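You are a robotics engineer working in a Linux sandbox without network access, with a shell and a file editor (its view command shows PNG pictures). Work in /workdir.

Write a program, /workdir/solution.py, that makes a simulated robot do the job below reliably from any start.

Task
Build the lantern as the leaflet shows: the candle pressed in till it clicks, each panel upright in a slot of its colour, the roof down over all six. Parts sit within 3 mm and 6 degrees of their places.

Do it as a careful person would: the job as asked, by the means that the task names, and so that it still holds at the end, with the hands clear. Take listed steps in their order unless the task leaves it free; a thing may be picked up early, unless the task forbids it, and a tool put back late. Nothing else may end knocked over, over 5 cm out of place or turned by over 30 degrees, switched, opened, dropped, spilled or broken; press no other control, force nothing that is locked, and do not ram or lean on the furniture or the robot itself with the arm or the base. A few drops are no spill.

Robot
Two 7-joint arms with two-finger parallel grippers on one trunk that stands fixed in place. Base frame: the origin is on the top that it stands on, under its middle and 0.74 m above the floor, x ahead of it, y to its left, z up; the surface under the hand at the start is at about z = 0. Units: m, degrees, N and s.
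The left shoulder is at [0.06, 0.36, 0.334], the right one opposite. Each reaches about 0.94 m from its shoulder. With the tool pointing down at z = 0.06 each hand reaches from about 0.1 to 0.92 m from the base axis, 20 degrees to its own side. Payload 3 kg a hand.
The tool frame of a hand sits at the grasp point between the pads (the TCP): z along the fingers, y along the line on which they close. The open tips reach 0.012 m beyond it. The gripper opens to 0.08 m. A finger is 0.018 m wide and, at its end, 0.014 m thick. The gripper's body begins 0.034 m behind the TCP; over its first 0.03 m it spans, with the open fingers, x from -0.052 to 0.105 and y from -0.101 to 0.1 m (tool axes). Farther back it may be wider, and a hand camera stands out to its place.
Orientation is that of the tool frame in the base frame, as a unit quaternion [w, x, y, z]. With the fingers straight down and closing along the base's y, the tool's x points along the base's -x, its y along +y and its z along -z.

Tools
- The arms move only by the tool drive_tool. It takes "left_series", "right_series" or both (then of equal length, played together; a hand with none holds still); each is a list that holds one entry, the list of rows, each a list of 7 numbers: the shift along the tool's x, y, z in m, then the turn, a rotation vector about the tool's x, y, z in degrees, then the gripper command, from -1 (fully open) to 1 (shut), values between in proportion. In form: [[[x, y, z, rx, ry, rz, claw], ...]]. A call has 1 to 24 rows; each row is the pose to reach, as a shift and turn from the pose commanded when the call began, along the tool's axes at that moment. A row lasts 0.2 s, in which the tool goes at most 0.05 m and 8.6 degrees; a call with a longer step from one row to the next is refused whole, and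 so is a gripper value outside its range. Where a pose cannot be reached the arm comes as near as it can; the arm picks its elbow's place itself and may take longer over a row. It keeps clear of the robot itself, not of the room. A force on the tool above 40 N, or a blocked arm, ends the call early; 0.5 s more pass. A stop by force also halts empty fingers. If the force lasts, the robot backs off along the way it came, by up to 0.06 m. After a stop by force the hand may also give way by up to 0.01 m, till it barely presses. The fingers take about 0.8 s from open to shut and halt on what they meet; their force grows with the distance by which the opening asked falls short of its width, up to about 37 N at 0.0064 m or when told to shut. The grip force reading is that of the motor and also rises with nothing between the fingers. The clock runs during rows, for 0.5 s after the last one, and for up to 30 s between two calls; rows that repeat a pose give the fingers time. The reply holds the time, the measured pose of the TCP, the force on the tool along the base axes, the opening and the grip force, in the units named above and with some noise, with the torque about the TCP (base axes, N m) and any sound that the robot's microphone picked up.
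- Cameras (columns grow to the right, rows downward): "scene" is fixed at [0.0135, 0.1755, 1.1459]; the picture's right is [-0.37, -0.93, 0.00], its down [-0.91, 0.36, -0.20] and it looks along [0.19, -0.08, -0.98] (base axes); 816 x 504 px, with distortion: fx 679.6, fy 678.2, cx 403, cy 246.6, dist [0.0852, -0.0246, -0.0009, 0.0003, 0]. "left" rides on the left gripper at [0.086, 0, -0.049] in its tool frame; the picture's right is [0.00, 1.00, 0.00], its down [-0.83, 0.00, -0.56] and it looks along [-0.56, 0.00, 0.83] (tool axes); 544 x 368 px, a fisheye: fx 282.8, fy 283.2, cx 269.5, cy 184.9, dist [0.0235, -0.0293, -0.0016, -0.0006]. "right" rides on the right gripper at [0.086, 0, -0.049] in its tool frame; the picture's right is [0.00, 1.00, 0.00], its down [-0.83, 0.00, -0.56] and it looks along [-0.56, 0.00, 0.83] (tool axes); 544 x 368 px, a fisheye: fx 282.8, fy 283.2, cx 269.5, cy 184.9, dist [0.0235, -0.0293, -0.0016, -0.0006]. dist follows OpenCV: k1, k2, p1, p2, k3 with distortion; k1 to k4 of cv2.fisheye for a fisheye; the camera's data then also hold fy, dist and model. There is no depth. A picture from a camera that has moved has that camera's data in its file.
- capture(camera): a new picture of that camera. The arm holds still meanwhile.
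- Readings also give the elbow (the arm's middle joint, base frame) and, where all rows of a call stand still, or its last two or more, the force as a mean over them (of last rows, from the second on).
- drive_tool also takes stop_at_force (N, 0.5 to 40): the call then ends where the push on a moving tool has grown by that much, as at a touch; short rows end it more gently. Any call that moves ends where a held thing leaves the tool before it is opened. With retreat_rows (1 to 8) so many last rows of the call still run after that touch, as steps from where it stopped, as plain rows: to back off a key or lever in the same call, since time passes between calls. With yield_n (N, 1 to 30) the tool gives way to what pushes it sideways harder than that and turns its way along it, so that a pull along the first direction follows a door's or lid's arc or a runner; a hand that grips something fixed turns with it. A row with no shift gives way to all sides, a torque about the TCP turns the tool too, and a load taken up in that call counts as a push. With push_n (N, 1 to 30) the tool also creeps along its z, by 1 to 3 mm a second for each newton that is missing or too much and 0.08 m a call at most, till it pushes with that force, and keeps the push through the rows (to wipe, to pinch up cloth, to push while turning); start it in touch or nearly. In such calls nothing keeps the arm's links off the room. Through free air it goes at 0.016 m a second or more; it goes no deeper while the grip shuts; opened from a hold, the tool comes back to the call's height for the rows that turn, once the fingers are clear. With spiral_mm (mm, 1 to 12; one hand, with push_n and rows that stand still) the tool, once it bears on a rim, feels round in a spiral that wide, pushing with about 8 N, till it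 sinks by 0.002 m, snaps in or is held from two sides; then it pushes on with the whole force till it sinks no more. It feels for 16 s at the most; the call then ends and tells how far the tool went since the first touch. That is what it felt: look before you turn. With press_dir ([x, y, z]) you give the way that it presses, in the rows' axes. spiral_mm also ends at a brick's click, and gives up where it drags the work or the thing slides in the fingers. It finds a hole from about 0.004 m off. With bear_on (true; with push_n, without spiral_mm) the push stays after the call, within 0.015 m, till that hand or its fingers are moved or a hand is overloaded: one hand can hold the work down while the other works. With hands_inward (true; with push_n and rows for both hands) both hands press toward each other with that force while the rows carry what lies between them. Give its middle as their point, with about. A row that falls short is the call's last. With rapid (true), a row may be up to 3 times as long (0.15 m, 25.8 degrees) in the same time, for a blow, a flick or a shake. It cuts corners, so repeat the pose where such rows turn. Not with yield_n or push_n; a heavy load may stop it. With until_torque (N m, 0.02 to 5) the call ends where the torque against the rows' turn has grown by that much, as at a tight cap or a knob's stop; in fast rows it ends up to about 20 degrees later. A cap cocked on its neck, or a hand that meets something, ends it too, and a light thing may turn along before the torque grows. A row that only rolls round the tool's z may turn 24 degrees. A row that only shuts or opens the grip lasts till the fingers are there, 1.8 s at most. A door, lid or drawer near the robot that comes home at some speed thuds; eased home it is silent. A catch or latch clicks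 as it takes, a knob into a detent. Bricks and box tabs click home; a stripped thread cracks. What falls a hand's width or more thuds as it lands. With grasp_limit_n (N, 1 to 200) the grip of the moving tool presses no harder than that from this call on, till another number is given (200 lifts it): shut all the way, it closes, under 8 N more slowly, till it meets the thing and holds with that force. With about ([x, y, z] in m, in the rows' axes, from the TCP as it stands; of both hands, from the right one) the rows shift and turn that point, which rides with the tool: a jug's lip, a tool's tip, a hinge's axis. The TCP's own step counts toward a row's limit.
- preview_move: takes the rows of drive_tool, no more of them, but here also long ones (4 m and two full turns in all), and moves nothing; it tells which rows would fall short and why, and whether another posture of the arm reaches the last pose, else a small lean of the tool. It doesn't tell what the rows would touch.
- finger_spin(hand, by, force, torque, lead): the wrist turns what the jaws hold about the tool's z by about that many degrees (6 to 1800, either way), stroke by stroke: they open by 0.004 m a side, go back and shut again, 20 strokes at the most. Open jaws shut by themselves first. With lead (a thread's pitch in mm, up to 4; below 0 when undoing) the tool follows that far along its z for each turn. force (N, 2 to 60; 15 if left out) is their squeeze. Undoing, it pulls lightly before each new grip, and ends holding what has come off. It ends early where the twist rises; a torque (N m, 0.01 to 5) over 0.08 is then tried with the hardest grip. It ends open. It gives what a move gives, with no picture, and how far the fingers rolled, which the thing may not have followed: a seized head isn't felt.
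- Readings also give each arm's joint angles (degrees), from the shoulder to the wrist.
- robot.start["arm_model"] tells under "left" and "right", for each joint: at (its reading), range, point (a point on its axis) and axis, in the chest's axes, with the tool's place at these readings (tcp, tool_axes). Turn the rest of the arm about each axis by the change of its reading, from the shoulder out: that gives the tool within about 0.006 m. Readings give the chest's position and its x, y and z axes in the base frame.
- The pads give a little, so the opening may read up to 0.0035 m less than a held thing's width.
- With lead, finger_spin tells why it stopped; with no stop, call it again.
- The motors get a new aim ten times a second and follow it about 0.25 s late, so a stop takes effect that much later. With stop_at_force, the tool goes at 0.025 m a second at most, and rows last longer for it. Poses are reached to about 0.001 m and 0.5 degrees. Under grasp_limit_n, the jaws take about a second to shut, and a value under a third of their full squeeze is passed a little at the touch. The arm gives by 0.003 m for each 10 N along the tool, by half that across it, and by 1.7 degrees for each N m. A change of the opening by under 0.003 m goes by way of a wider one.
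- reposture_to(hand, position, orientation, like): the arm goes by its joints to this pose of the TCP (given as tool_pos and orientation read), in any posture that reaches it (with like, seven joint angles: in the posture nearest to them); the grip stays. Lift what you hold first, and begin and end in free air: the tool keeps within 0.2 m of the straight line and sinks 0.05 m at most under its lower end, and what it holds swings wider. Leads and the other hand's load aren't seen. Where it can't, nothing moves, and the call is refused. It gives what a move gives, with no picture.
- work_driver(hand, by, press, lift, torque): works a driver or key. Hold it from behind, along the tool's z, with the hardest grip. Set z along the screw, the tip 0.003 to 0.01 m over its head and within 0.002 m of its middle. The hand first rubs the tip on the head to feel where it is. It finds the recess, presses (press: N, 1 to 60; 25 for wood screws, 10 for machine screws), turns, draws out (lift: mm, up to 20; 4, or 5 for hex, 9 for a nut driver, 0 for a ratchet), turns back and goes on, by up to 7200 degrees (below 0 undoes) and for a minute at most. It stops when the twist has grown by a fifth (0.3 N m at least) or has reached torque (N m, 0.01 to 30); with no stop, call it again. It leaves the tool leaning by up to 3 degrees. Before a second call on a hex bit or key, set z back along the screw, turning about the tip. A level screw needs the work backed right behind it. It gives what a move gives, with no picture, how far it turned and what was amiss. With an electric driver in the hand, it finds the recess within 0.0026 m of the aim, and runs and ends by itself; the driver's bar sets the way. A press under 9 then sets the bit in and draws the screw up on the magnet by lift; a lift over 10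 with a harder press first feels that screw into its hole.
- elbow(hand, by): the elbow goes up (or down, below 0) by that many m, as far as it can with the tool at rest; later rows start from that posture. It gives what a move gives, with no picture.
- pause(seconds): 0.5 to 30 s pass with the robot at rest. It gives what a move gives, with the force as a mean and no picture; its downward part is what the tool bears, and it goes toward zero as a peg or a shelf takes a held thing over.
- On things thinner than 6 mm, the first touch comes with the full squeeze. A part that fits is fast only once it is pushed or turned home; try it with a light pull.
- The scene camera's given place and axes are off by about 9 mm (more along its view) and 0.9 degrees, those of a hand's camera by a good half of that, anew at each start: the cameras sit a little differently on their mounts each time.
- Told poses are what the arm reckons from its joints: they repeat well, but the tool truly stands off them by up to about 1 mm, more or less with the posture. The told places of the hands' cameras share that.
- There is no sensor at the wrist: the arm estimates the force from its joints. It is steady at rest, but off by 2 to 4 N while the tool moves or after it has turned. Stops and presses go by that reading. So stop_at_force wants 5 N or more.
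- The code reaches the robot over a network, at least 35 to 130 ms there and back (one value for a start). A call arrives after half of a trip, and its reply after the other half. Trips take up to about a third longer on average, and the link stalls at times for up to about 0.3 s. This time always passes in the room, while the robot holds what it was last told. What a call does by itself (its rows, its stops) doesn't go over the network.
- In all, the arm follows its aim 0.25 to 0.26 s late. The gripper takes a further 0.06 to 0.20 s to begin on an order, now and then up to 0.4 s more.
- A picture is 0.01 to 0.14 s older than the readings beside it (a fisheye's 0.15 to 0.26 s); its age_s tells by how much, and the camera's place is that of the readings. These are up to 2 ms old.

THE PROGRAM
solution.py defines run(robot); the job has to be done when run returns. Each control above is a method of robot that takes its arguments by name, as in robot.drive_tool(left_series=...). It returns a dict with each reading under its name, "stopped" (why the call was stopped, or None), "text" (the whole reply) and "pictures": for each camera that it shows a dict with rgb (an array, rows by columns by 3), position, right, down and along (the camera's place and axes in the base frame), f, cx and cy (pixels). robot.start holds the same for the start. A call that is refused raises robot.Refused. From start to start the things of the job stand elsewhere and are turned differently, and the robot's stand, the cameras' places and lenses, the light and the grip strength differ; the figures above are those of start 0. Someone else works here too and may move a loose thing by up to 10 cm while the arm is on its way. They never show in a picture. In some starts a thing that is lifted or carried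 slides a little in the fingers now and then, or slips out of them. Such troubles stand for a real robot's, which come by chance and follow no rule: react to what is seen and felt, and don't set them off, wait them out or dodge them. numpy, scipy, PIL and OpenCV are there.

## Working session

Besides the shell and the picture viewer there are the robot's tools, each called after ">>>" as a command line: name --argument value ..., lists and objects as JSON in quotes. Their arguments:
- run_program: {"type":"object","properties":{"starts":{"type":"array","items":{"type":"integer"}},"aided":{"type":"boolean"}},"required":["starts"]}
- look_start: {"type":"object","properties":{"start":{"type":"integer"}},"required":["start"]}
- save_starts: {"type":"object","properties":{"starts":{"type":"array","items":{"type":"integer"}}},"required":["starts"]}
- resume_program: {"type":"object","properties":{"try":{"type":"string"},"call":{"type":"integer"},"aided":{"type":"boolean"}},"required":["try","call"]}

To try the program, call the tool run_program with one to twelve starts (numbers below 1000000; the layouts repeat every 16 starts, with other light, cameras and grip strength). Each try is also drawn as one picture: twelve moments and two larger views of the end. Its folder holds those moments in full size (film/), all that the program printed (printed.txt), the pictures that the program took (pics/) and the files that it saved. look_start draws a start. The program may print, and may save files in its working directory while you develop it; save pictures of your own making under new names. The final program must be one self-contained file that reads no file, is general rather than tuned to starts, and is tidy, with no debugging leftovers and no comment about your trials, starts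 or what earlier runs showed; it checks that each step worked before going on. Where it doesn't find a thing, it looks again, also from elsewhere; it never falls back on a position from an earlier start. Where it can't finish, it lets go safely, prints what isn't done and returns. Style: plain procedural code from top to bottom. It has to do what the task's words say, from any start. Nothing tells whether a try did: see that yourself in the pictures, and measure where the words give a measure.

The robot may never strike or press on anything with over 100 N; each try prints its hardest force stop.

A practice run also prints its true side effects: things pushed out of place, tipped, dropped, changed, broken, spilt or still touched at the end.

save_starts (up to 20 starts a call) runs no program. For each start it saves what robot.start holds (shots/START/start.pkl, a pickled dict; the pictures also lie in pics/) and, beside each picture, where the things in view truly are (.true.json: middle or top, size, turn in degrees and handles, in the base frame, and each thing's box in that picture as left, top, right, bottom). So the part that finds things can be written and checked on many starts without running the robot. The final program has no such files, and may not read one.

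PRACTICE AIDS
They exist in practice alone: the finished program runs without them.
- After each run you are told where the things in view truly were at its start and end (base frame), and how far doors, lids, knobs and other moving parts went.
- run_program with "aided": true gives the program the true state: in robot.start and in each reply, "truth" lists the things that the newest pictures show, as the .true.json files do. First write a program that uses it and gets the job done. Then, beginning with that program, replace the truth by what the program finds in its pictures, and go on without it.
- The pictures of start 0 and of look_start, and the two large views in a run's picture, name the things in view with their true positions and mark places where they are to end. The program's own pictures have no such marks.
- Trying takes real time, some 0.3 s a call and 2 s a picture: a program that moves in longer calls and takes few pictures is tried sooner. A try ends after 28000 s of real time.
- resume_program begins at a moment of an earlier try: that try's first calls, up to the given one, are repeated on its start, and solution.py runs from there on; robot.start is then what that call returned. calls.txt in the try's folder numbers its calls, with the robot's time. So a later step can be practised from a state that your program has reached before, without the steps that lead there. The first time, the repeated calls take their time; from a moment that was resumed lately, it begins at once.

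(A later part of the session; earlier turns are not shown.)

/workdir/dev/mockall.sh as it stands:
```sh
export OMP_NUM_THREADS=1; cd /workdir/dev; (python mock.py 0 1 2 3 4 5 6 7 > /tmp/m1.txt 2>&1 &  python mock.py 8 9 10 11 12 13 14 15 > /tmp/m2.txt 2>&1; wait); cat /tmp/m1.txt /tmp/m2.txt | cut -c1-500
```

```bash
cd /workdir; cp -r src old/src_h; cat src/f_job.py
```

```text
# ---------------------------------------------------------------- choosing grips

# Per part: its width in the fingers, their opening, the height and tilts of the grip, the step between the grip's turns, the turn after
# which the part looks the same, how far to the side the hand looks from when taking and when placing it, and how deep its seat is.
HANDLING = {
    'candle': dict(width=0.038, opening=0.053, height=0.021, tilts=(0, 15, -15, 28, -28), step=20, symmetry=20, aside=(0, 0), depth=0.008),
    'roof': dict(width=0.022, opening=0.046, height=0.054, tilts=(0, 15, -15, 28, -28, 40), step=20, symmetry=60, aside=(0, 0.19), depth=0.008),
    'holder': dict(width=0.0244, opening=0.045, height=0.023, tilts=(0, 15, -15, 28, -28), step=180, aside=(0, 0)),
    **{colour: dict(width=0.0035, opening=0.024, height=0.101, tilts=(0, 10, -10), step=180, symmetry=180, aside=(0.028, 0.028), depth=0.017)
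       for colour in COLOURS}}
# The leaflet's steps: the candle, three panels side by side, the other three, the roof.
STEPS = [('candle', shift(z=FLOOR))] + [(COLOURS[k % 3], SLOTS[k]) for k in (5, 4, 3, 2, 1, 0)] + [('roof', shift(z=0.113))]
CARRY_HEIGHT = 0.145


def open_steps():
    return [(kind, seat) for kind, seat in STEPS
            if not any(thing['seat'] is not None and distance(thing['seat'], seat) < 0.01 for thing in things(kind))]


def loose(*kinds):
    return [thing for thing in things(*kinds) if thing['seat'] is None]


def riders(host):
    """The parts that stand in the base or in a holder."""
    return [thing for thing in things('candle', *COLOURS) if not thing['fallen'] and gap_to(host, thing['pose'][:3, 3]) < 0]


def level(thing):
    """A thing's pose without its lean, and at the same place where it is gripped."""
    height = HANDLING[thing['kind']]['height']
    return frame(apply(thing['pose'], [0, 0, height])) @ turn('z', yaw_of(thing['pose'])) @ shift(z=-height)


def way_to(pose, grip, aside):
    """The tool's way to a part at this pose: high up and to the side, lower down to look, right over it, at it."""
    tool = pose @ grip
    x, y = aside * tool[:2, 1]
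    return [shift(x, y, max(0.045, CARRY_HEIGHT - pose[2, 3])) @ tool, shift(x, y, 0.045) @ tool, shift(z=0.03) @ tool, tool]


def outward(host, seat, grip):
    """The sides along the grip's y from which a seat can be approached."""
    across = (seat @ grip)[:2, 1] @ seat[:2, 3]
    return (np.sign(across),) * 2 if host['kind'] == 'base' and abs(across) > 0.02 else (1, -1)


def grips_for(kind):
    """The tool poses, in a part's frame, at which it can be held, and how awkward each is."""
    handling = HANDLING[kind]
    options = [(yaw, tilt) for tilt in handling['tilts'] for yaw in range(0, 360, handling['step'])]
    return [shift(z=handling['height'] + abs(tilt) / 20000) @ downward(yaw, tilt) for yaw, tilt in options], np.abs(options)[:, 1] / 25


def taking_ways(thing, onward=()):
    """Every way to a standing part, two for each grip, each going on through the given shifts."""
    aside = HANDLING[thing['kind']]['aside'][0]
    ways = [way_to(level(thing), grip, side * aside) for grip in grips_for(thing['kind'])[0] for side in (1, -1)]
    return [way + [step @ way[-1] for step in onward] for way in ways]


def in_the_way_of(thing):
    return all_but(thing, *[base for base in things('base') if thing['kind'] == 'candle' and distance(base['pose'], thing['pose']) < 0.035])


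def taking_strain(hand, thing, onward=()):
    """Per grip, the least strain with which a hand takes a standing part."""
    return postures(hand, taking_ways(thing, onward), in_the_way_of(thing), HANDLING[thing['kind']]['opening'])[0].reshape(-1, 2).min(1)


def placing_strain(hand, kind, host, seat, thing=None):
    """Per grip, the least strain with which a part that is held so goes into a seat, turned whichever way fits."""
    handling, (grips, awkwardness) = HANDLING[kind], grips_for(kind)
    ways = [way_to(host['pose'] @ seat, grip, side * handling['aside'][1]) for grip in grips for side in outward(host, seat, grip)]
    strain = postures(hand, ways, all_but(thing, host), handling['width'] + 0.01)[0]
    strain = strain.reshape(len(handling['tilts']), 360 // handling['symmetry'], -1, 2)
    return np.broadcast_to(strain.min((1, 3))[:, None], strain.shape[:3]).ravel() + awkwardness


def plan(thing, seat):
    """The least strain with which a standing part gets to its seat, the hand that takes it, and the strain each grip brings later on.

    A panel may pass from one hand to the other by way of a holder."""
    taking = {hand: taking_strain(hand, thing) for hand in HANDS}
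    placing = {hand: placing_strain(hand, thing['kind'], things('base')[0], seat, thing) for hand in HANDS}
    options = [(hand, placing[hand]) for hand in HANDS]
    if thing['kind'] in COLOURS:
        options += [(hand, grips_for(thing['kind'])[1] + placing[OTHER[hand]].min() + 25) for hand in HANDS]
    return min([((taking[hand] + later).min(), hand, later) for hand, later in options], key=lambda option: option[0])


# ---------------------------------------------------------------- taking and placing

# How far off the measured seat a part is set at each try: x, y and turn.
TRIES = [(0, 0, 0), (0, 0, 0), (0, 0, 1), (0, 0, -1), (0.001, 0, 0), (-0.001, 0, 0), (0, 0.001, 0), (0, -0.001, 0)]
IN_HAND = np.array([0.004, 0.001, 0.002, 0.01, 0.04, 0.01])
IN_SLOT = np.array([0.003, 1e-4, 0.005, 0.02, 0.03, 0.005])
ACROSS_PADS = np.array([1e-5, 0.001, 1e-5, 0.004, 1e-5, 1e-5])


def close_on(robot, hand, thing, grip, width):
    """Shuts the fingers and checks that they hold something of that width."""
    arm = ARMS[hand]
    before = arm['opening']
    set_fingers(robot, hand, 0)
    if abs(arm['opening'] - width + 0.001) > 0.003 or arm['opening'] < 0.0015:
        set_fingers(robot, hand, before)
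        raise Trouble('the fingers missed %s' % name_of(thing['kind']))
    arm['load'] = thing
    thing.update(grip=grip, in_hand=inverse(grip), width=width)


def let_go(robot, hand):
    ARMS[hand]['load'] = None
    set_fingers(robot, hand, ARMS[hand]['opening'] + 0.0125)


def grip_from_above(robot, hand, thing, grip):
    _, _, over, at = way_to(level(thing), grip, 0)
    glide(robot, hand, over, stop_at_force=10)
    glide(robot, hand, at, 0.005, stop_at_force=8)
    close_on(robot, hand, thing, grip, HANDLING[thing['kind']]['width'])


def seize(robot, hand, thing, later_strain, onward=()):
    """Grips a standing part. Returns the way that the hand came by."""
    set_fingers(robot, hand, HANDLING[thing['kind']]['opening'])
    chosen = reach(robot, hand, taking_ways(thing, onward), in_the_way_of(thing), np.repeat(later_strain, 2))
    glide(robot, hand, taking_ways(thing)[chosen][1], stop_at_force=15)
    locate(look(robot, hand), thing if thing['seat'] is None else things('base')[0])
    grip_from_above(robot, hand, thing, grips_for(thing['kind'])[0][chosen // 2])
    return taking_ways(thing)[chosen]


def take(robot, hand, thing, later_strain):
    high, _, over, _ = seize(robot, hand, thing, later_strain)
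    glide(robot, hand, over, 0.01, rest=0)
    glide(robot, hand, high)


def edge_ends(view, pixels, colour, foot, top):
    """The rows at which a panel's edge begins and ends along a line of pixels, given where they are expected, and how well it shows.

    The edge has an even colour, so the first change of shade after its foot is the top corner."""
    rows = np.arange(pixels[0, 1], pixels[-1, 1], 0.25)
    strip = sample(view['image'], np.stack([np.interp(rows, pixels[:, 1], pixels[:, 0]), rows], 1)[:, None] + np.outer(range(-4, 5), [1, 0]))
    thirds = strip.reshape(-1, 3, 3, 3).mean(2)
    like = likeness(thirds, colour)
    covered = sliding_window_view(like, 120, axis=0).mean(2)
    begins = (np.linalg.norm(thirds[8:-119] - thirds[:-127], axis=2) * covered[8:] ** 2 * (1.1 - like[:-127])).max(1)
    first = (begins / (1 + ((rows[4:-123] - foot) / 40) ** 2) * (rows[4:-123] < top - 60)).argmax() + 4
    before, _, after = np.split(sliding_window_view(strip[:, 2:7].mean(1), 212, axis=0), [200, 204], axis=2)
    change = np.linalg.norm(after - before[..., -24:].mean(2, keepdims=True), axis=1).mean(1)
    ends = change / (15 + change) / (2.4 + np.linalg.norm(np.ptp(before, axis=2), axis=1)) * covered[80:-12, 1] ** 2
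    last = (ends / (1 + ((rows[204:-7] - top) / 80) ** 2) * (rows[204:-7] > rows[first] + 80)).argmax() + 204
    return rows[[first, last]], like[first:last, 1].mean()


def measure_panel(view, tool, thing):
    """A held panel's pose. The pads fix its plane; the two ends of the edge that faces the camera show how it has slid and swung."""
    pose = tool @ inverse(thing['grip'])
    near = 0.027 * np.sign(apply(inverse(pose), eye(view)[:3, 3])[0])
    ends = lambda pose: project(view, apply(pose, [[near, 0, 0], [near, 0, 0.115]]))[:, 1]
    moved = lambda slip: tool @ nudge([0, 0, slip[0], 0, slip[1], 0]) @ inverse(tool) @ pose
    for reaches in (WIDE, (4, 3, 2)):
        pose, _ = fit([view], thing['shape'], pose, freedom=ACROSS_PADS, pivot=tool, reaches=reaches)
        pixels = project(view, apply(pose, grid([near], [0], np.arange(-0.25, 0.14, 0.0005))))
        seen, share = edge_ends(view, pixels[in_picture(view, pixels)], thing['kind'], *ends(pose))
        pose = moved(least_squares(lambda slip: ends(moved(slip)) - seen, [0, 0], x_scale=[0.001, 0.01]).x)
    return pose, share


def held_sideways(thing):
    return abs(thing['in_hand'][2, 2]) < 0.5


def measure_load(view, hand):
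    arm = ARMS[hand]
    thing = arm['load']
    if thing['kind'] in COLOURS and not held_sideways(thing):
        pose, share = measure_panel(view, arm['pose'], thing)
    else:
        guesses = [shift(z=-slid) @ arm['pose'] @ inverse(thing['grip']) for slid in (0, 0.004, 0.008, 0.012, 0.016)]
        pose, share = best_fit(view, thing['shape'], guesses, all_but(thing), IN_HAND, arm['pose'])
    if share < 0.3:
        raise Trouble('%s is not to be made out in the fingers' % name_of(thing['kind']))
    thing['pose'], thing['in_hand'] = pose, inverse(arm['pose']) @ pose


def clicked(reply):
    return 'snap' in reply['text'] or 'click' in reply['text']


def press_home(robot, hand, tool):
    """Lowers the load till it bears on something. Returns whether that was its seat. The candle feels its way in if need be, and must click."""
    arm = ARMS[hand]
    kind = arm['load']['kind']
    depth = HANDLING[kind]['depth']
    press = lambda force: drive(robot, hand, shift(z=-0.012) @ tool, 0.003, stop_at_force=force)
    feel = lambda: drive(robot, hand, arm['pose'], 1, push_n=20, spiral_mm=5, press_dir=(-tool[2, :3]).tolist())
    approach = drive(robot, hand, shift(z=depth + 0.004) @ tool, 0.035, rest=2, stop_at_force=10)
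    if kind == 'candle':
        return clicked(approach) or clicked(press(15)) or clicked(feel())
    slack = depth / 2 if kind in COLOURS else 0.003
    return any(press(8)['stopped'] and abs(arm['pose'][2, 3] - tool[2, 3]) < slack for _ in range(2))


def stands_right(view, thing, host):
    """Whether a panel that has just been let go of stands upright and all the way down. If not, its pose is noted."""
    seat = inverse(host['pose']) @ thing['pose']
    locate(view, host)
    seated = host['pose'] @ seat
    pose, share = best_fit(view, thing['shape'], [seated @ shift(z=z) for z in (0, 0.006, 0.012)], all_but(thing), IN_SLOT, None)
    if share < 0.3:
        raise Trouble('%s did not stay in its place' % name_of(thing['kind']))
    right = pose[2, 3] - seated[2, 3] < 0.007 and angle(pose, seated) < 4
    thing['pose'] = seated if right else pose
    return right


def leave(robot, hand, host, seat, aside=0.0):
    """Lets go of a part in its seat and backs away. A panel that has jammed aslant is gripped again and pressed straight."""
    arm, thing = ARMS[hand], ARMS[hand]['load']
    _, beside, over, _ = way_to(host['pose'] @ seat, thing['grip'], aside)
    for tries_left in (2, 1, 0):
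        let_go(robot, hand)
        thing.update(pose=host['pose'] @ seat, fallen=False)
        glide(robot, hand, over, 0.015, rest=0)
        if thing['kind'] not in COLOURS:
            break
        glide(robot, hand, beside)
        if stands_right(look(robot, hand), thing, host):
            break
        if not tries_left:
            raise Trouble('%s has jammed' % name_of(thing['kind']))
        set_fingers(robot, hand, HANDLING[thing['kind']]['opening'])
        grip_from_above(robot, hand, thing, thing['grip'])
        drive(robot, hand, shift(z=-0.002) @ host['pose'] @ seat @ inverse(thing['pose']) @ arm['pose'], 0.002, stop_at_force=20)
    thing['seat'] = seat if host['kind'] == 'base' else None
    drive(robot, hand, shift(z=max(0.02, 0.17 - arm['pose'][2, 3])) @ arm['pose'], 0.035, rest=0)


def place(robot, hand, host, seats):
    """Sets a hand's load into the base or a holder, at whichever of the seats suits best. Returns whether it went in."""
    arm = ARMS[hand]
    thing, handling = arm['load'], HANDLING[arm['load']['kind']]
    seats = [seat @ turn('z', yaw) for seat in seats for yaw in range(0, 360, handling['symmetry'])]
    options = [(seat, side * handling['aside'][1]) for seat in seats for side in outward(host, seat, inverse(thing['in_hand']))]
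    way = lambda seat, aside: way_to(host['pose'] @ seat, inverse(thing['in_hand']), aside)
    ways = [way(*option) for option in options]
    if not ways or np.isinf(postures(hand, ways, all_but(thing, host), arm['opening'], thing)[0]).all():
        return False
    seat, aside = options[reach(robot, hand, ways, all_but(thing, host))]
    for x, y, yaw in TRIES:
        glide(robot, hand, way(seat, aside)[1], stop_at_force=15)
        view = look(robot, hand)
        measure_load(view, hand)
        locate(view, host, with_panels=thing['kind'] == 'roof')
        _, _, over, at = way(seat @ shift(x, y) @ turn('z', yaw), aside)
        glide(robot, hand, over, 0.02, rest=0, stop_at_force=15)
        if press_home(robot, hand, at):
            leave(robot, hand, host, seat, aside)
            return True
        drive(robot, hand, shift(z=over[2, 3] - arm['pose'][2, 3]) @ arm['pose'], 0.015, rest=0)
    glide(robot, hand, way(seat, aside)[0])
    return False


def stand_in_holder(robot, hand, slots):
    """Stands a held panel in a holder, where the hand that best reaches one of the slots can take it anew. Returns whether it could."""
    thing = ARMS[hand]['load']
    taker = min(HANDS, key=lambda taker: min(placing_strain(taker, thing['kind'], things('base')[0], slot, thing).min() for slot in slots))
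    for holder in things('holder'):
        others = [(inverse(holder['pose']) @ panel['pose'])[0, 3] for panel in riders(holder) if panel is not thing]
        seats = [shift(x, 0, FLOOR) for x in np.linspace(-0.09, 0.09, 9) if all(abs(x - other) > 0.065 for other in others)]
        if place(robot, hand, holder, [seat for seat in seats if placing_strain(taker, thing['kind'], holder, seat, thing).min() < 6]):
            return True
    return False


# ---------------------------------------------------------------- making room

def slide(group, offset):
    for thing in group:
        thing['pose'] = offset @ thing['pose']


def hardships(host):
    """How hard it is for the better hand to get at each open slot of the base, or at each panel in a holder."""
    if host['kind'] == 'base':
        strains = [[placing_strain(hand, kind, host, seat).min() for hand in HANDS] for kind, seat in open_steps() if kind in COLOURS]
    else:
        strains = [[taking_strain(hand, panel).min() for hand in HANDS] for panel in riders(host)]
    return np.array([min(*pair, 20) for pair in strains])


def drag(robot, host, offset):
    """Slides the base or a holder over the table by a part that stands in it, a holder also by its ridge. Returns whether it could."""
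    onward, group = [offset, shift(z=0.045) @ offset], [host] + riders(host)
    options = [(taking_strain(hand, part, onward).min() + 40 * distance(part['pose'], host['pose']) + 5 * (part is host), hand, part)
               for part in group if part['kind'] in HANDLING for hand in HANDS]
    strain, hand, part = min(options, key=lambda option: option[0], default=(np.inf, None, None))
    if np.isinf(strain):
        return False
    tool = seize(robot, hand, part, grips_for(part['kind'])[1], onward)[-1]
    drive(robot, hand, offset @ tool, 0.005, stop_at_force=12)
    slide([thing for thing in group if thing is not part], offset)
    let_go(robot, hand)
    glide(robot, hand, shift(z=0.045) @ ARMS[hand]['pose'], 0.015)
    locate(look(robot, hand), host)
    glide(robot, hand, shift(z=max(0, 0.17 - ARMS[hand]['pose'][2, 3])) @ ARMS[hand]['pose'], rest=0)
    return True


def drag_to_best(robot, host, cost):
    """Slides the base or a holder a little way, if that lowers the cost enough. A holder stays near its home. Returns whether it did."""
    now, pose = cost(), host['pose']
    if host['kind'] == 'base':
        offsets = [frame(point) for radius in (0.025, 0.046, 0.07) for point in ring(radius, 0, 12) if point[0] > -0.001]
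    else:
        offsets = [pose @ shift(y=y) @ turn('z', yaw) @ inverse(pose) for y in (-0.03, -0.015, 0, 0.015, 0.03) for yaw in (0, -12, 12)]
        offsets = [offset for offset in offsets if any(distance(offset @ pose, home) < 0.035 and abs((offset @ pose)[:, 0] @ home[:, 1]) < 0.25
                                                       for home in HOMES)]
    group, options = [host] + riders(host), []
    for offset in offsets:
        slide(group, offset)
        if all(gap_between(host, other) > 0.01 for other in all_but(*group)):
            options.append((cost() + 1800 * distance(host['pose'], pose) ** 2 + angle(host['pose'], pose) / 8, offset))
        slide(group, inverse(offset))
    return any(then < now - 2 and drag(robot, host, offset) for then, offset in sorted(options, key=lambda option: option[0])[:3])


def make_room(robot, host):
    """Where the base or a holder stands too near the robot for the hands to get at it, slides it a little way off."""
    if (hardships(host) > 6).any():
        drag_to_best(robot, host, lambda: hardships(host).sum())


def pulling_way(candle, grip, offset):
    """The tool's way to the candle's flame, on by an offset, and away again."""
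    tool = level(candle) @ grip
    return [shift(z=0.03) @ tool @ shift(z=-0.1), shift(z=0.015) @ tool @ shift(z=-0.035), tool,
            offset @ tool, shift(z=0.025) @ offset @ tool @ shift(z=-0.05)]


def leads_into_the_open(candle, offset, seat):
    """Whether the candle can be moved by an offset without running into anything, and can then be taken from above."""
    pose = candle['pose']
    passed = [dict(candle, pose=frame(step) @ pose) for step in np.linspace(0, offset[:3, 3], 8)[1:]]
    if any(gap_between(there, other) < 0.002 for there in passed for other in all_but(candle)):
        return False
    candle['pose'] = offset @ pose
    strain = plan(candle, seat)[0]
    candle['pose'] = pose
    return strain < 6


def pull_by_flame(robot, hand, candle, grips, offset):
    set_fingers(robot, hand, 0.02)
    grip = grips[reach(robot, hand, [pulling_way(candle, grip, offset) for grip in grips], all_but(candle))]
    glide(robot, hand, pulling_way(candle, grip, offset)[1], 0.02, stop_at_force=10)
    locate(look(robot, hand), candle)
    _, _, at, there, away = pulling_way(candle, grip, offset)
    glide(robot, hand, at, 0.005, stop_at_force=8)
    close_on(robot, hand, candle, grip, 0.009)
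    drive(robot, hand, there, 0.008, stop_at_force=12)
    let_go(robot, hand)
    glide(robot, hand, away, 0.01)


def pull_out(robot, candle, seat):
    """Pulls the candle out of a cramped spot by its flame, which a hand can reach by leaning far over."""
    grips = np.array([shift(z=0.034) @ downward(yaw, tilt) @ shift(z=-0.007) for tilt in (0, 28, -28, 42, -42, 55, 66) for yaw in range(0, 360, 6)])
    strains = lambda hand, grips, offset: postures(hand, [pulling_way(candle, grip, offset) for grip in grips], all_but(candle), 0.02)[0]
    usable = {hand: grips[np.isfinite(strains(hand, grips, shift()))] for hand in HANDS}
    for offset in [frame(point) for radius in (0.04, 0.07, 0.1, 0.13) for point in ring(radius, 0, 12)]:
        options = [(strains(hand, usable[hand], offset).min(), hand) for hand in HANDS if len(usable[hand])]
        strain, hand = min(options, default=(np.inf, None))
        if np.isfinite(strain) and leads_into_the_open(candle, offset, seat):
            return pull_by_flame(robot, hand, candle, usable[hand], offset)
```

```bash
cd /workdir; cat src/g_rescue.py src/e_find.py
```

```text
# ---------------------------------------------------------------- picking up what has fallen

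def sideways_grips(side, out):
    """Grips on a panel's lower half from two opposite sides, with the camera towards its foot. They leave its top edge to the other hand."""
    return [turn('z', side + back) @ shift(out, 0, z) @ turn('y', 90) @ downward(180) for back in (0, 180) for z in (0.045, 0.03, 0.015)]


def rescue_way(tool):
    return [shift(z=CARRY_HEIGHT) @ tool, shift(z=0.015) @ tool @ shift(z=-0.035), tool @ shift(z=-0.02), tool]


def rescue_options(thing, pose, placing):
    """How a hand can take a part that lies at this pose, the easiest way first: the strain, the hand, the grip, the width and the opening."""
    kind, options = thing['kind'], []
    for hand in HANDS:
        families = [(grips_for(kind)[0], HANDLING[kind]['width'], HANDLING[kind]['opening'], placing[hand])]
        if kind in COLOURS:
            later = np.full(6, placing[OTHER[hand]].min() + 3)
            families += [(sideways_grips(0, 0.013), 0.0035, 0.024, later), (sideways_grips(90, 0.0105), 0.054, 0.064, later)]
        for grips, width, opening, later in families:
            tips = grid((-0.01, 0.01), (-opening / 2 - 0.014, opening / 2 + 0.014), [0.012])
            usable = [k for k, grip in enumerate(grips) if (pose @ grip)[2, 2] < -0.5 and apply(pose @ grip, tips)[:, 2].min() > -0.0025]
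            if usable:
                strain = postures(hand, [rescue_way(pose @ grips[k]) for k in usable], in_the_way_of(thing), opening)[0] + later[usable]
                options += [(cost, hand, grips[k], width, opening) for cost, k in zip(strain, usable) if np.isfinite(cost)]
    return sorted(options, key=lambda option: option[0])


def feel_down(robot, hand, goal):
    """Moves a hand slowly towards a goal till it touches something."""
    for _ in range(2):
        if distance(ARMS[hand]['pose'], goal) > 0.003:
            drive(robot, hand, goal, 0.004, stop_at_force=6)


def pick_up(robot, thing, hand, grip, width, opening):
    way = lambda: rescue_way(thing['pose'] @ grip)
    set_fingers(robot, hand, opening)
    reach(robot, hand, [way()], in_the_way_of(thing))
    glide(robot, hand, way()[1], stop_at_force=15)
    locate(look(robot, hand), thing)
    high, beside, near, at = way()
    glide(robot, hand, near, stop_at_force=10)
    feel_down(robot, hand, at @ shift(z=0.002))
    close_on(robot, hand, thing, grip @ shift(z=(inverse(at) @ ARMS[hand]['pose'])[2, 3]), width)
    glide(robot, hand, beside, 0.008, rest=0)
    glide(robot, hand, high, 0.02)


def hand_over(robot, giver):
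    """Passes a panel that is held sideways to the other hand, which takes it by its top edge."""
    taker, thing = OTHER[giver], ARMS[giver]['load']
    handling, (grips, awkwardness) = HANDLING[thing['kind']], grips_for(thing['kind'])
    later = np.minimum(best_placing(taker, thing), 25 + awkwardness)
    ways = lambda tool: [[tool @ thing['in_hand'] @ grip @ shift(z=-back) for back in (0.07, 0.02, 0)] for grip in grips]
    set_fingers(robot, taker, handling['opening'])
    tools = [shift(0.36, 0.04 * SIDE[giver], 0.34) @ downward(-SIDE[giver] * yaw, -tilt) for yaw in range(30, 151, 30) for tilt in (20, 40, 60)]
    giving, joints = postures(giver, [[tool] for tool in tools], all_but(thing), ARMS[giver]['opening'], thing)
    taking = [(postures(taker, ways(tool), all_but(thing), handling['opening'], other_joints=posture)[0] + later).min()
              for tool, posture in zip(tools, joints)]
    reach(robot, giver, [[tool] for tool in tools], all_but(thing), np.minimum(taking, 100))
    measure_load(look(robot, giver), giver)
    chosen = reach(robot, taker, ways(ARMS[giver]['pose']), all_but(thing), later)
    glide(robot, taker, ways(ARMS[giver]['pose'])[chosen][-1], 0.005, stop_at_force=8)
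    close_on(robot, taker, thing, grips[chosen], handling['width'])
    let_go(robot, giver)
    glide(robot, giver, ARMS[giver]['pose'] @ shift(z=-0.06), 0.015)


def laid_flat(pose):
    """The pose that a panel takes when it sinks flat on the table."""
    x, y, _ = apply(pose, [0, 0, 0.0575])
    return shift(x, y, 0.00175) @ turn('ZYZ', (np.degrees(np.arctan2(pose[1, 2], pose[0, 2])), 90, 90)) @ shift(z=-0.0575)


def free_cells(thing, middle, most_turn):
    """The shifts in cm and turns in steps of 6 degrees that a lying panel has room for, and whether it then lies clear of everything.

    It may slide along what it touches or leans on, but no part of it further into that."""
    face = np.array(grid(np.linspace(-0.027, 0.027, 4), np.linspace(-0.0575, 0.0575, 9), [0.012]))
    walls = [other['hull']['planes'] @ inverse(other['pose']) for other in all_but(thing)] + [part['planes'] for part in FIXTURES]
    gaps = lambda points: np.stack([(apply(middle, points) @ planes[:, :3].T + planes[:, 3]).max(-1) for planes in walls], -1)
    least = np.minimum(gaps(face), gaps(face).min(0).clip(0, 0.006)) - 0.003
    places, cells, clear = np.array(grid(range(-22, 23), range(-22, 23), [0])), [], []
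    for step in range(-most_turn // 6, most_turn // 6 + 1):
        room = gaps(apply(turn('z', 6 * step), face) + 0.01 * places[:, None])
        free = (room > least).all((1, 2))
        cells.append(places[free] + [0, 0, step])
        clear.append(room[free].min((1, 2)) > 0.004)
    return np.vstack(cells), np.concatenate(clear)


def drawing_paths(thing, most_turn):
    """The paths on which a lying panel can be drawn and turned to a clear place, the shortest first. Each is a list of moves."""
    flat = laid_flat(thing['pose'])
    middle = shift(*apply(flat, [0, 0, 0.0575])[:2]) @ turn('z', yaw_of(flat))
    cells, clear = free_cells(thing, middle, most_turn)
    tree = KDTree(cells)
    steps = tree.sparse_distance_matrix(tree, 1.8 if most_turn else 2.3, output_type='coo_matrix').tocsr()
    length, before = shortest_path(steps, indices=tree.query([0, 0, 0])[1], return_predecessors=True)
    ends = np.flatnonzero((length < 30) & clear & ~(cells % [2, 2, 4]).any(1))
    for end in ends[np.argsort(length[ends])][:250]:
        nodes = [end]
        while before[nodes[0]] >= 0:
            nodes.insert(0, before[nodes[0]])
        path = [np.interp(np.linspace(0, length[end], 25), length[nodes], column) for column in cells[nodes].T]
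        yield [middle @ shift(0.01 * x, 0.01 * y) @ turn('z', 6 * step) @ inverse(middle) for x, y, step in zip(*path)]


def pressing_ways(tools, path=()):
    return [[tool @ shift(z=-0.14), tool] + [move @ tool for move in path[4::4]] for tool in tools]


def draw_along(robot, hand, thing, path, tools, opening):
    """Presses the fingertips on a lying panel, as nearly from above as may be, and draws it along a path."""
    set_fingers(robot, hand, opening)
    tool = tools[reach(robot, hand, pressing_ways(tools, path), all_but(thing), 6 * tools[:, 2, 2])]
    glide(robot, hand, tool, stop_at_force=10)
    feel_down(robot, hand, shift(z=-0.022) @ tool)
    start = ARMS[hand]['pose']
    follow(robot, hand, [move @ start for move in path[1:]], push_n=7, press_dir=(-start[2, :3]).tolist())
    drive(robot, hand, shift(z=0.01) @ ARMS[hand]['pose'], 0.01, rest=0)
    drive(robot, hand, ARMS[hand]['pose'] @ shift(z=-0.1), 0.03)
    thing['pose'] = path[-1] @ laid_flat(thing['pose'])


def draw_clear(robot, thing, placing):
    """Draws a lying panel to a place where it can be taken; to turn it on the way, the fingers are spread. Returns whether there was a way."""
    flat, lies_flat = laid_flat(thing['pose']), abs(thing['pose'][2, 1]) > 0.995
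    shut = (0, 0, range(0, 360, 30), (0, 0.04, -0.04) if lies_flat else [0])
    spread = (120, 0.07, (0, 15, 165, 180, 195, 345), [0])
    for most_turn, opening, yaws, spots in [shut, spread] if lies_flat else [shut]:
        presses = np.array([frame(apply(thing['pose'], [0, 0, 0.0575 + spot]) + [0, 0, 0.022]) @ downward(yaw_of(flat) + yaw, tilt)
                            for spot in spots for tilt in (0, 20, -20, 38, -38, 55) for yaw in yaws])
        strains = lambda hand, tools, path=(): postures(hand, pressing_ways(tools, path), all_but(thing), opening)[0] + 6 * tools[:, 2, 2]
        usable = {hand: presses[np.isfinite(strains(hand, presses))] for hand in HANDS}
        hands, options = [hand for hand in HANDS if len(usable[hand])], []
        for path in drawing_paths(thing, most_turn) if hands else []:
            length = sum(distance(a @ flat, b @ flat) for a, b in zip(path, path[1:]))
            options += [(option[0] + 60 * length, path) for option in rescue_options(thing, path[-1] @ flat, placing)[:1]]
            if len(options) > 20:
                break
        for _, path in sorted(options, key=lambda option: option[0]):
            strain, hand = min((strains(hand, usable[hand], path).min(), hand) for hand in hands)
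            if np.isfinite(strain):
                draw_along(robot, hand, thing, path, usable[hand], opening)
                return True
    return False


def clear_around(robot, thing):
    """Slides the base or an empty holder away from a fallen panel that it hems in. Returns whether it did."""
    gap = lambda host: gap_between(host, dict(thing, pose=laid_flat(thing['pose'])))
    hosts = things('base') + [holder for holder in things('holder') if not riders(holder)]
    return any(gap(host) < 0.06 and drag_to_best(robot, host, lambda: hardships(host).sum() - 400 * gap(host)) for host in sorted(hosts, key=gap))


def best_placing(hand, thing):
    """Per grip, the least strain with which a hand brings a part to one of its open places."""
    return np.min([placing_strain(hand, kind, things('base')[0], seat, thing) for kind, seat in open_steps() if kind == thing['kind']], 0)


def rescue(robot, thing):
    """Picks up a fallen part. A panel that no hand can take where it lies is freed first. Returns whether the part is held."""
    placing = {hand: best_placing(hand, thing) for hand in HANDS}
    if thing['kind'] in COLOURS:
        placing = {hand: np.minimum(placing[hand], placing[OTHER[hand]].min() + 25) for hand in HANDS}
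    for tries_left in (3, 2, 1, 0):
        for option in rescue_options(thing, thing['pose'], placing)[:1]:
            pick_up(robot, thing, *option[1:])
            return True
        if not tries_left or thing['kind'] not in COLOURS:
            return False
        if not (abs(thing['pose'][2, 1]) > 0.6 and draw_clear(robot, thing, placing) or clear_around(robot, thing)):
            return False
        examine(robot, thing)
        if missing_kinds().count(thing['kind']):
            raise Trouble('%s is lost from sight' % name_of(thing['kind']))


# ---------------------------------------------------------------- finding the things

CAMERA = shift(0.086, 0, -0.049) @ turn('y', -34.2)
# Where the survey's tool goes, as x, y and tilt for the left hand; the right one mirrors it.
SURVEYS = [[(0.4, 0.44, 36), (0.4, 0.1, 36), (0.25, 0.07, 15)], [(0.36, 0.54, 30), (0.38, 0.22, 36), (0.3, -0.04, 25)]]
# How many there are of each kind, and the least score at which one counts as found.
WANTED = {'leaflet': (1, 0.35), 'base': (1, 0.45), 'roof': (1, 0.55), 'holder': (2, 0.45), 'candle': (1, 0.4),
          **{colour: (2, 0.25) for colour in COLOURS}}
LEANING = np.array([0.01, 0.01, 2e-4, 0.02, 0.005, 0.15])
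SLIDING = np.array([0.01, 0.01, 1e-5, 1e-5, 1e-5, 1e-5])
FREE = np.array([0.01, 0.01, 0.01, 0.1, 0.1, 0.1])
WIDE = (14, 9, 5, 3, 2, 2)
FIRST_OFFSETS = [shift(y=y) @ turn('z', yaw) for y in (0, -0.006, 0.006) for yaw in (0, -5, 5)] + [shift(-0.007), shift(0.007)]


def name_of(kind):
    return 'the %s panel' % kind if kind in COLOURS else 'the ' + kind


def unknown_ground(height):
    """Stands in for what has not been found yet."""
    return add_thing('unknown', np.eye(4), [box((0, -0.7, -1), (0.72, 0.62, height), spacing=9)])


def overview(robot, round_number):
    """Pictures of the table from both hands. A hand with a load goes first and then waits over its own side."""
    views = []
    for hand in sorted(HANDS, key=lambda hand: not ARMS[hand]['load']):
        load, stations = ARMS[hand]['load'], SURVEYS[round_number % len(SURVEYS)]
        if not load:
            set_fingers(robot, hand, 0.08)
        for x, y, tilt in stations[::-1] if load else stations:
            turns = [0, 25, -25, 50, -50, 90, -90]
            chains = [[shift(x, SIDE[hand] * y, 0.41 if load else 0.36) @ downward(yaw, tilt)] for yaw in turns]
            reach(robot, hand, chains, all_but(load), np.abs(turns) / 15)
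            views.append(look(robot, hand))
            views[-1]['fingers'] += [(load['shape'], load['pose'])] if load else []
    return views


def is_held(thing):
    return any(arm['load'] is thing for arm in ARMS.values())


def freedom_of(kind):
    return LEANING if kind in COLOURS else SLIDING if kind == 'candle' else ON_TABLE


def move_thing(thing, pose):
    """Notes a thing's new pose. What is built into the base goes with it."""
    thing['pose'] = pose
    if thing['kind'] == 'base':
        for part in THINGS:
            if part['seat'] is not None:
                part['pose'] = pose @ part['seat']


def find_cartons(views):
    """Notes whatever large brown things stand about, as blocks to keep clear of."""
    brown = (from_above(views, 'wood', 0.008, TABLE) > 0.5).astype(np.uint8)
    brown[:, brown.mean(0) > 0.45] = 0  # what is brown from front to back is the next table
    brown = cv2.morphologyEx(cv2.morphologyEx(brown, cv2.MORPH_CLOSE, np.ones((9, 9))), cv2.MORPH_OPEN, np.ones((36, 36)))
    for contour in cv2.findContours(brown, cv2.RETR_EXTERNAL, cv2.CHAIN_APPROX_SIMPLE)[0]:
        corners = cv2.boxPoints(cv2.minAreaRect(contour))[:, ::-1] * CELL + TABLE[::2]
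        block = add_thing('carton', np.eye(4), [solid([[x, y, z] for x, y in corners for z in (0, 0.16)], spacing=9)])
        if any(gap_to(block, thing['pose'][:3, 3] + [0, 0, 0.05]) < 0.01 for thing in things('base', 'roof', 'holder', *COLOURS)):
            THINGS.pop()


def missing_kinds():
    return [kind for kind, (count, _) in WANTED.items() for _ in range(count - len(things(kind)))]


def in_groove(pose):
    """The pose of a panel that stands in a holder's groove at about this place, or None if there is no holder."""
    for holder in things('holder'):
        x, y, z = apply(inverse(holder['pose']), pose[:3, 3])
        if abs(x) < 0.125 and abs(y) < 0.025 and z < 0.015:
            return holder['pose'] @ shift(x, 0, FLOOR)


def find_things(views):
    """Finds everything anew that stands upright and is not built in yet."""
    former = things('base')
    THINGS[:] = [thing for thing in THINGS if thing['seat'] is not None or is_held(thing)]
    for kind, (count, least) in WANTED.items():
        for pose, score in search(views, kind):
            in_the_way = things('leaflet', kind) if kind in COLOURS + ('candle',) else things('leaflet', 'base', kind)
            clear = all(gap_to(thing, apply(pose, grid((-0.01, 0.01), [0], [0.012]))) > 0.015 for thing in in_the_way)
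            if kind in COLOURS:
                pose = in_groove(pose)
            elif kind == 'base' and former and angle(pose, former[0]['pose']) > 90:
                pose = pose @ turn('z', 180)
            if pose is not None and score > least and clear and len(things(kind)) < count:
                move_thing(add_thing(kind, pose), pose)
        if kind == 'base' and not things('base'):
            THINGS.extend(former)  # the roof hides it from above
    find_cartons(views)


def occluders(*left_out):
    return all_but(*left_out, *things('carton'))


def refine(views):
    """Fits the loose things to the pictures. A part that does not fit as if it stood upright is struck out."""
    for thing in things('base', 'roof', 'candle', 'holder', *COLOURS):
        if thing['seat'] is None and not is_held(thing):
            if thing['kind'] in COLOURS and in_groove(thing['pose']) is not None:
                thing['pose'] = in_groove(thing['pose'])
            pose, shares = fit(views, thing['shape'], thing['pose'], occluders(thing), freedom_of(thing['kind']))
            move_thing(thing, pose)
            if np.sort(shares)[-2] < {'base': 0, 'holder': 0.2, 'roof': 0.8, 'candle': 0.45}.get(thing['kind'], 0.35):
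                THINGS[:] = all_but(thing)


def aimed_at(point, span, yaw, tilt):
    """The tool pose at which the camera looks at a point from that far off."""
    return frame(point) @ downward(yaw, tilt) @ turn('y', -34.2) @ shift(z=-span) @ inverse(CAMERA)


def look_around(robot, hand, point, stations):
    """Pictures of a point from different sides, one for each station: a distance and the tilts to choose from."""
    views, used = [], []
    for span, tilts in stations:
        options = [(yaw, tilt) for yaw in range(0, 360, 30) for tilt in tilts]
        nearness = [sum(6 * max(0, 1 - angle(turn('z', yaw), turn('z', other)) / 110) for other in used) for yaw, _ in options]
        used.append(options[reach(robot, hand, [[aimed_at(point, span, *option)] for option in options], THINGS, np.array(nearness))][0])
        views.append(look(robot, hand))
    return views


def calibrate(robot, hand, far_views):
    """Measures how a hand's camera sits on its mount, from pictures of the base."""
    base = things('base')[0]
    views = look_around(robot, hand, apply(base['pose'], [0, 0, 0.02]), [(0.24, (15, 30)), (0.17, (0, 15, -15)), (0.2, (0, 15, 30, -15))])
    views += [view for view in far_views if view['hand'] == hand]
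    pose, shares = fit(views, base['shape'], base['pose'], all_but(base), reaches=(20, 14, 10, 7, 5, 3, 2, 2), calibrate=hand)
    if shares[:3].min() < 0.4:
        MOUNT[hand] = np.zeros(6)
        raise Trouble('the base did not look as expected')
    move_thing(base, pose)


def examine(robot, thing):
    """Measures a fallen part's pose, in pictures from three sides. It is struck out if they do not show it."""
    kind, middle = thing['kind'], apply(thing['pose'], middle_of(thing['kind']))
    hand = min(HANDS, key=lambda hand: bool(ARMS[hand]['load']) - SIDE[hand] * middle[1])
    views = look_around(robot, hand, middle, [(0.24, (0, 15, 30, -15))] * 3)
    THINGS[:] = all_but(thing)
    pose, score = search_fallen(views, kind)
    thing['pose'], shares = fit(views, thing['shape'], pose, occluders(), FREE, reaches=(6, 6, 4, 3, 2, 2))
    if score > 0.4 and shares.max() > 0.5:
        THINGS.append(thing)
        if kind in COLOURS and thing['pose'][2, 2] > 0.99 and in_groove(thing['pose']) is not None:
            thing.update(pose=in_groove(thing['pose']), fallen=False)


def survey(robot, first_round):
    """Looks over the table, and again from elsewhere if a part is missing. What does not stand upright is then looked at closely."""
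    views = []
    for round_number in (first_round, first_round + 1):
        ground = unknown_ground(0.27)
        try:
            views += overview(robot, round_number)
        finally:
            THINGS[:] = all_but(ground)
        find_things(views)
        if not missing_kinds():
            break
    if not (things('base') and things('leaflet')):
        raise Trouble('the base or the leaflet is not to be seen')
    for hand in HANDS[::-1]:
        if not MOUNT[hand].any():
            calibrate(robot, hand, views)
            find_things(views)
    refine(views)
    HOMES[:] = HOMES or [holder['pose'] for holder in things('holder')]
    for kind in missing_kinds():
        if kind != 'holder':
            pose, score = search_fallen(views, kind)
            if score > 0.1:
                add_thing(kind, pose)['fallen'] = True
                examine(robot, THINGS[-1])


def best_fit(view, shape, guesses, others, freedom, pivot):
    """The best of the fits to one picture that start from the guesses, and its share. The first guess is favoured."""
    fits = [fit([view], shape, guess, others, freedom, pivot, WIDE) for guess in guesses]
    pose, (share,) = max(fits, key=lambda result: result[1][0] + 0.04 * (result is fits[0]))
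    return pose, share


def locate(view, thing, with_panels=False):
    """Measures a thing's pose from close by, if need be helped by the panels that stand in it. It must be about where it was last seen."""
    panels = [panel for panel in things(*COLOURS) if with_panels and panel['seat'] is not None]
    shape = thing['shape'] + [solid(apply(panel['seat'], panel['shape'][0]['corners']), panel['kind']) for panel in panels]
    upright = frame(thing['pose'][:3, 3]) @ turn('z', yaw_of(thing['pose']))
    freedom, pivot = (SLIDING, upright) if thing['fallen'] else (freedom_of(thing['kind']), None)
    guesses = [upright @ offset @ inverse(upright) @ thing['pose'] for offset in FIRST_OFFSETS]
    pose, share = best_fit(view, shape, guesses, occluders(thing, *panels), freedom, pivot)
    if share < 0.35 or distance(pose, thing['pose']) > 0.03:
        raise Trouble('%s is not where it was' % name_of(thing['kind']))
    move_thing(thing, pose)
```

```bash
cd /workdir/dev; time bash mockall.sh
```

```text
0 built 8 calls 238 pics 38 clock 330 cpu 41  []
1 built 8 calls 230 pics 36 clock 332 cpu 31  []
2 built 8 calls 218 pics 36 clock 303 cpu 33  []
3 built 8 calls 221 pics 36 clock 313 cpu 35  []
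4 built 8 calls 241 pics 38 clock 334 cpu 67  []
5 built 8 calls 242 pics 38 clock 346 cpu 44  []
6 built 8 calls 214 pics 36 clock 306 cpu 40  []
7 built 8 calls 221 pics 36 clock 319 cpu 35  []
8 built 8 calls 233 pics 38 clock 335 cpu 51  []
9 built 8 calls 241 pics 38 clock 353 cpu 56  []
10 built 8 calls 245 pics 38 clock 357 cpu 39  ['there is no free way for the right arm']
11 built 8 calls 224 pics 36 clock 316 cpu 35  []
12 built 8 calls 220 pics 36 clock 322 cpu 33  []
13 built 8 calls 218 pics 36 clock 304 cpu 32  []
14 built 8 calls 224 pics 36 clock 318 cpu 33  []
15 built 8 calls 238 pics 38 clock 342 cpu 70  []
real	5m47.613s
user	10m52.786s
sys	0m13.515s
```

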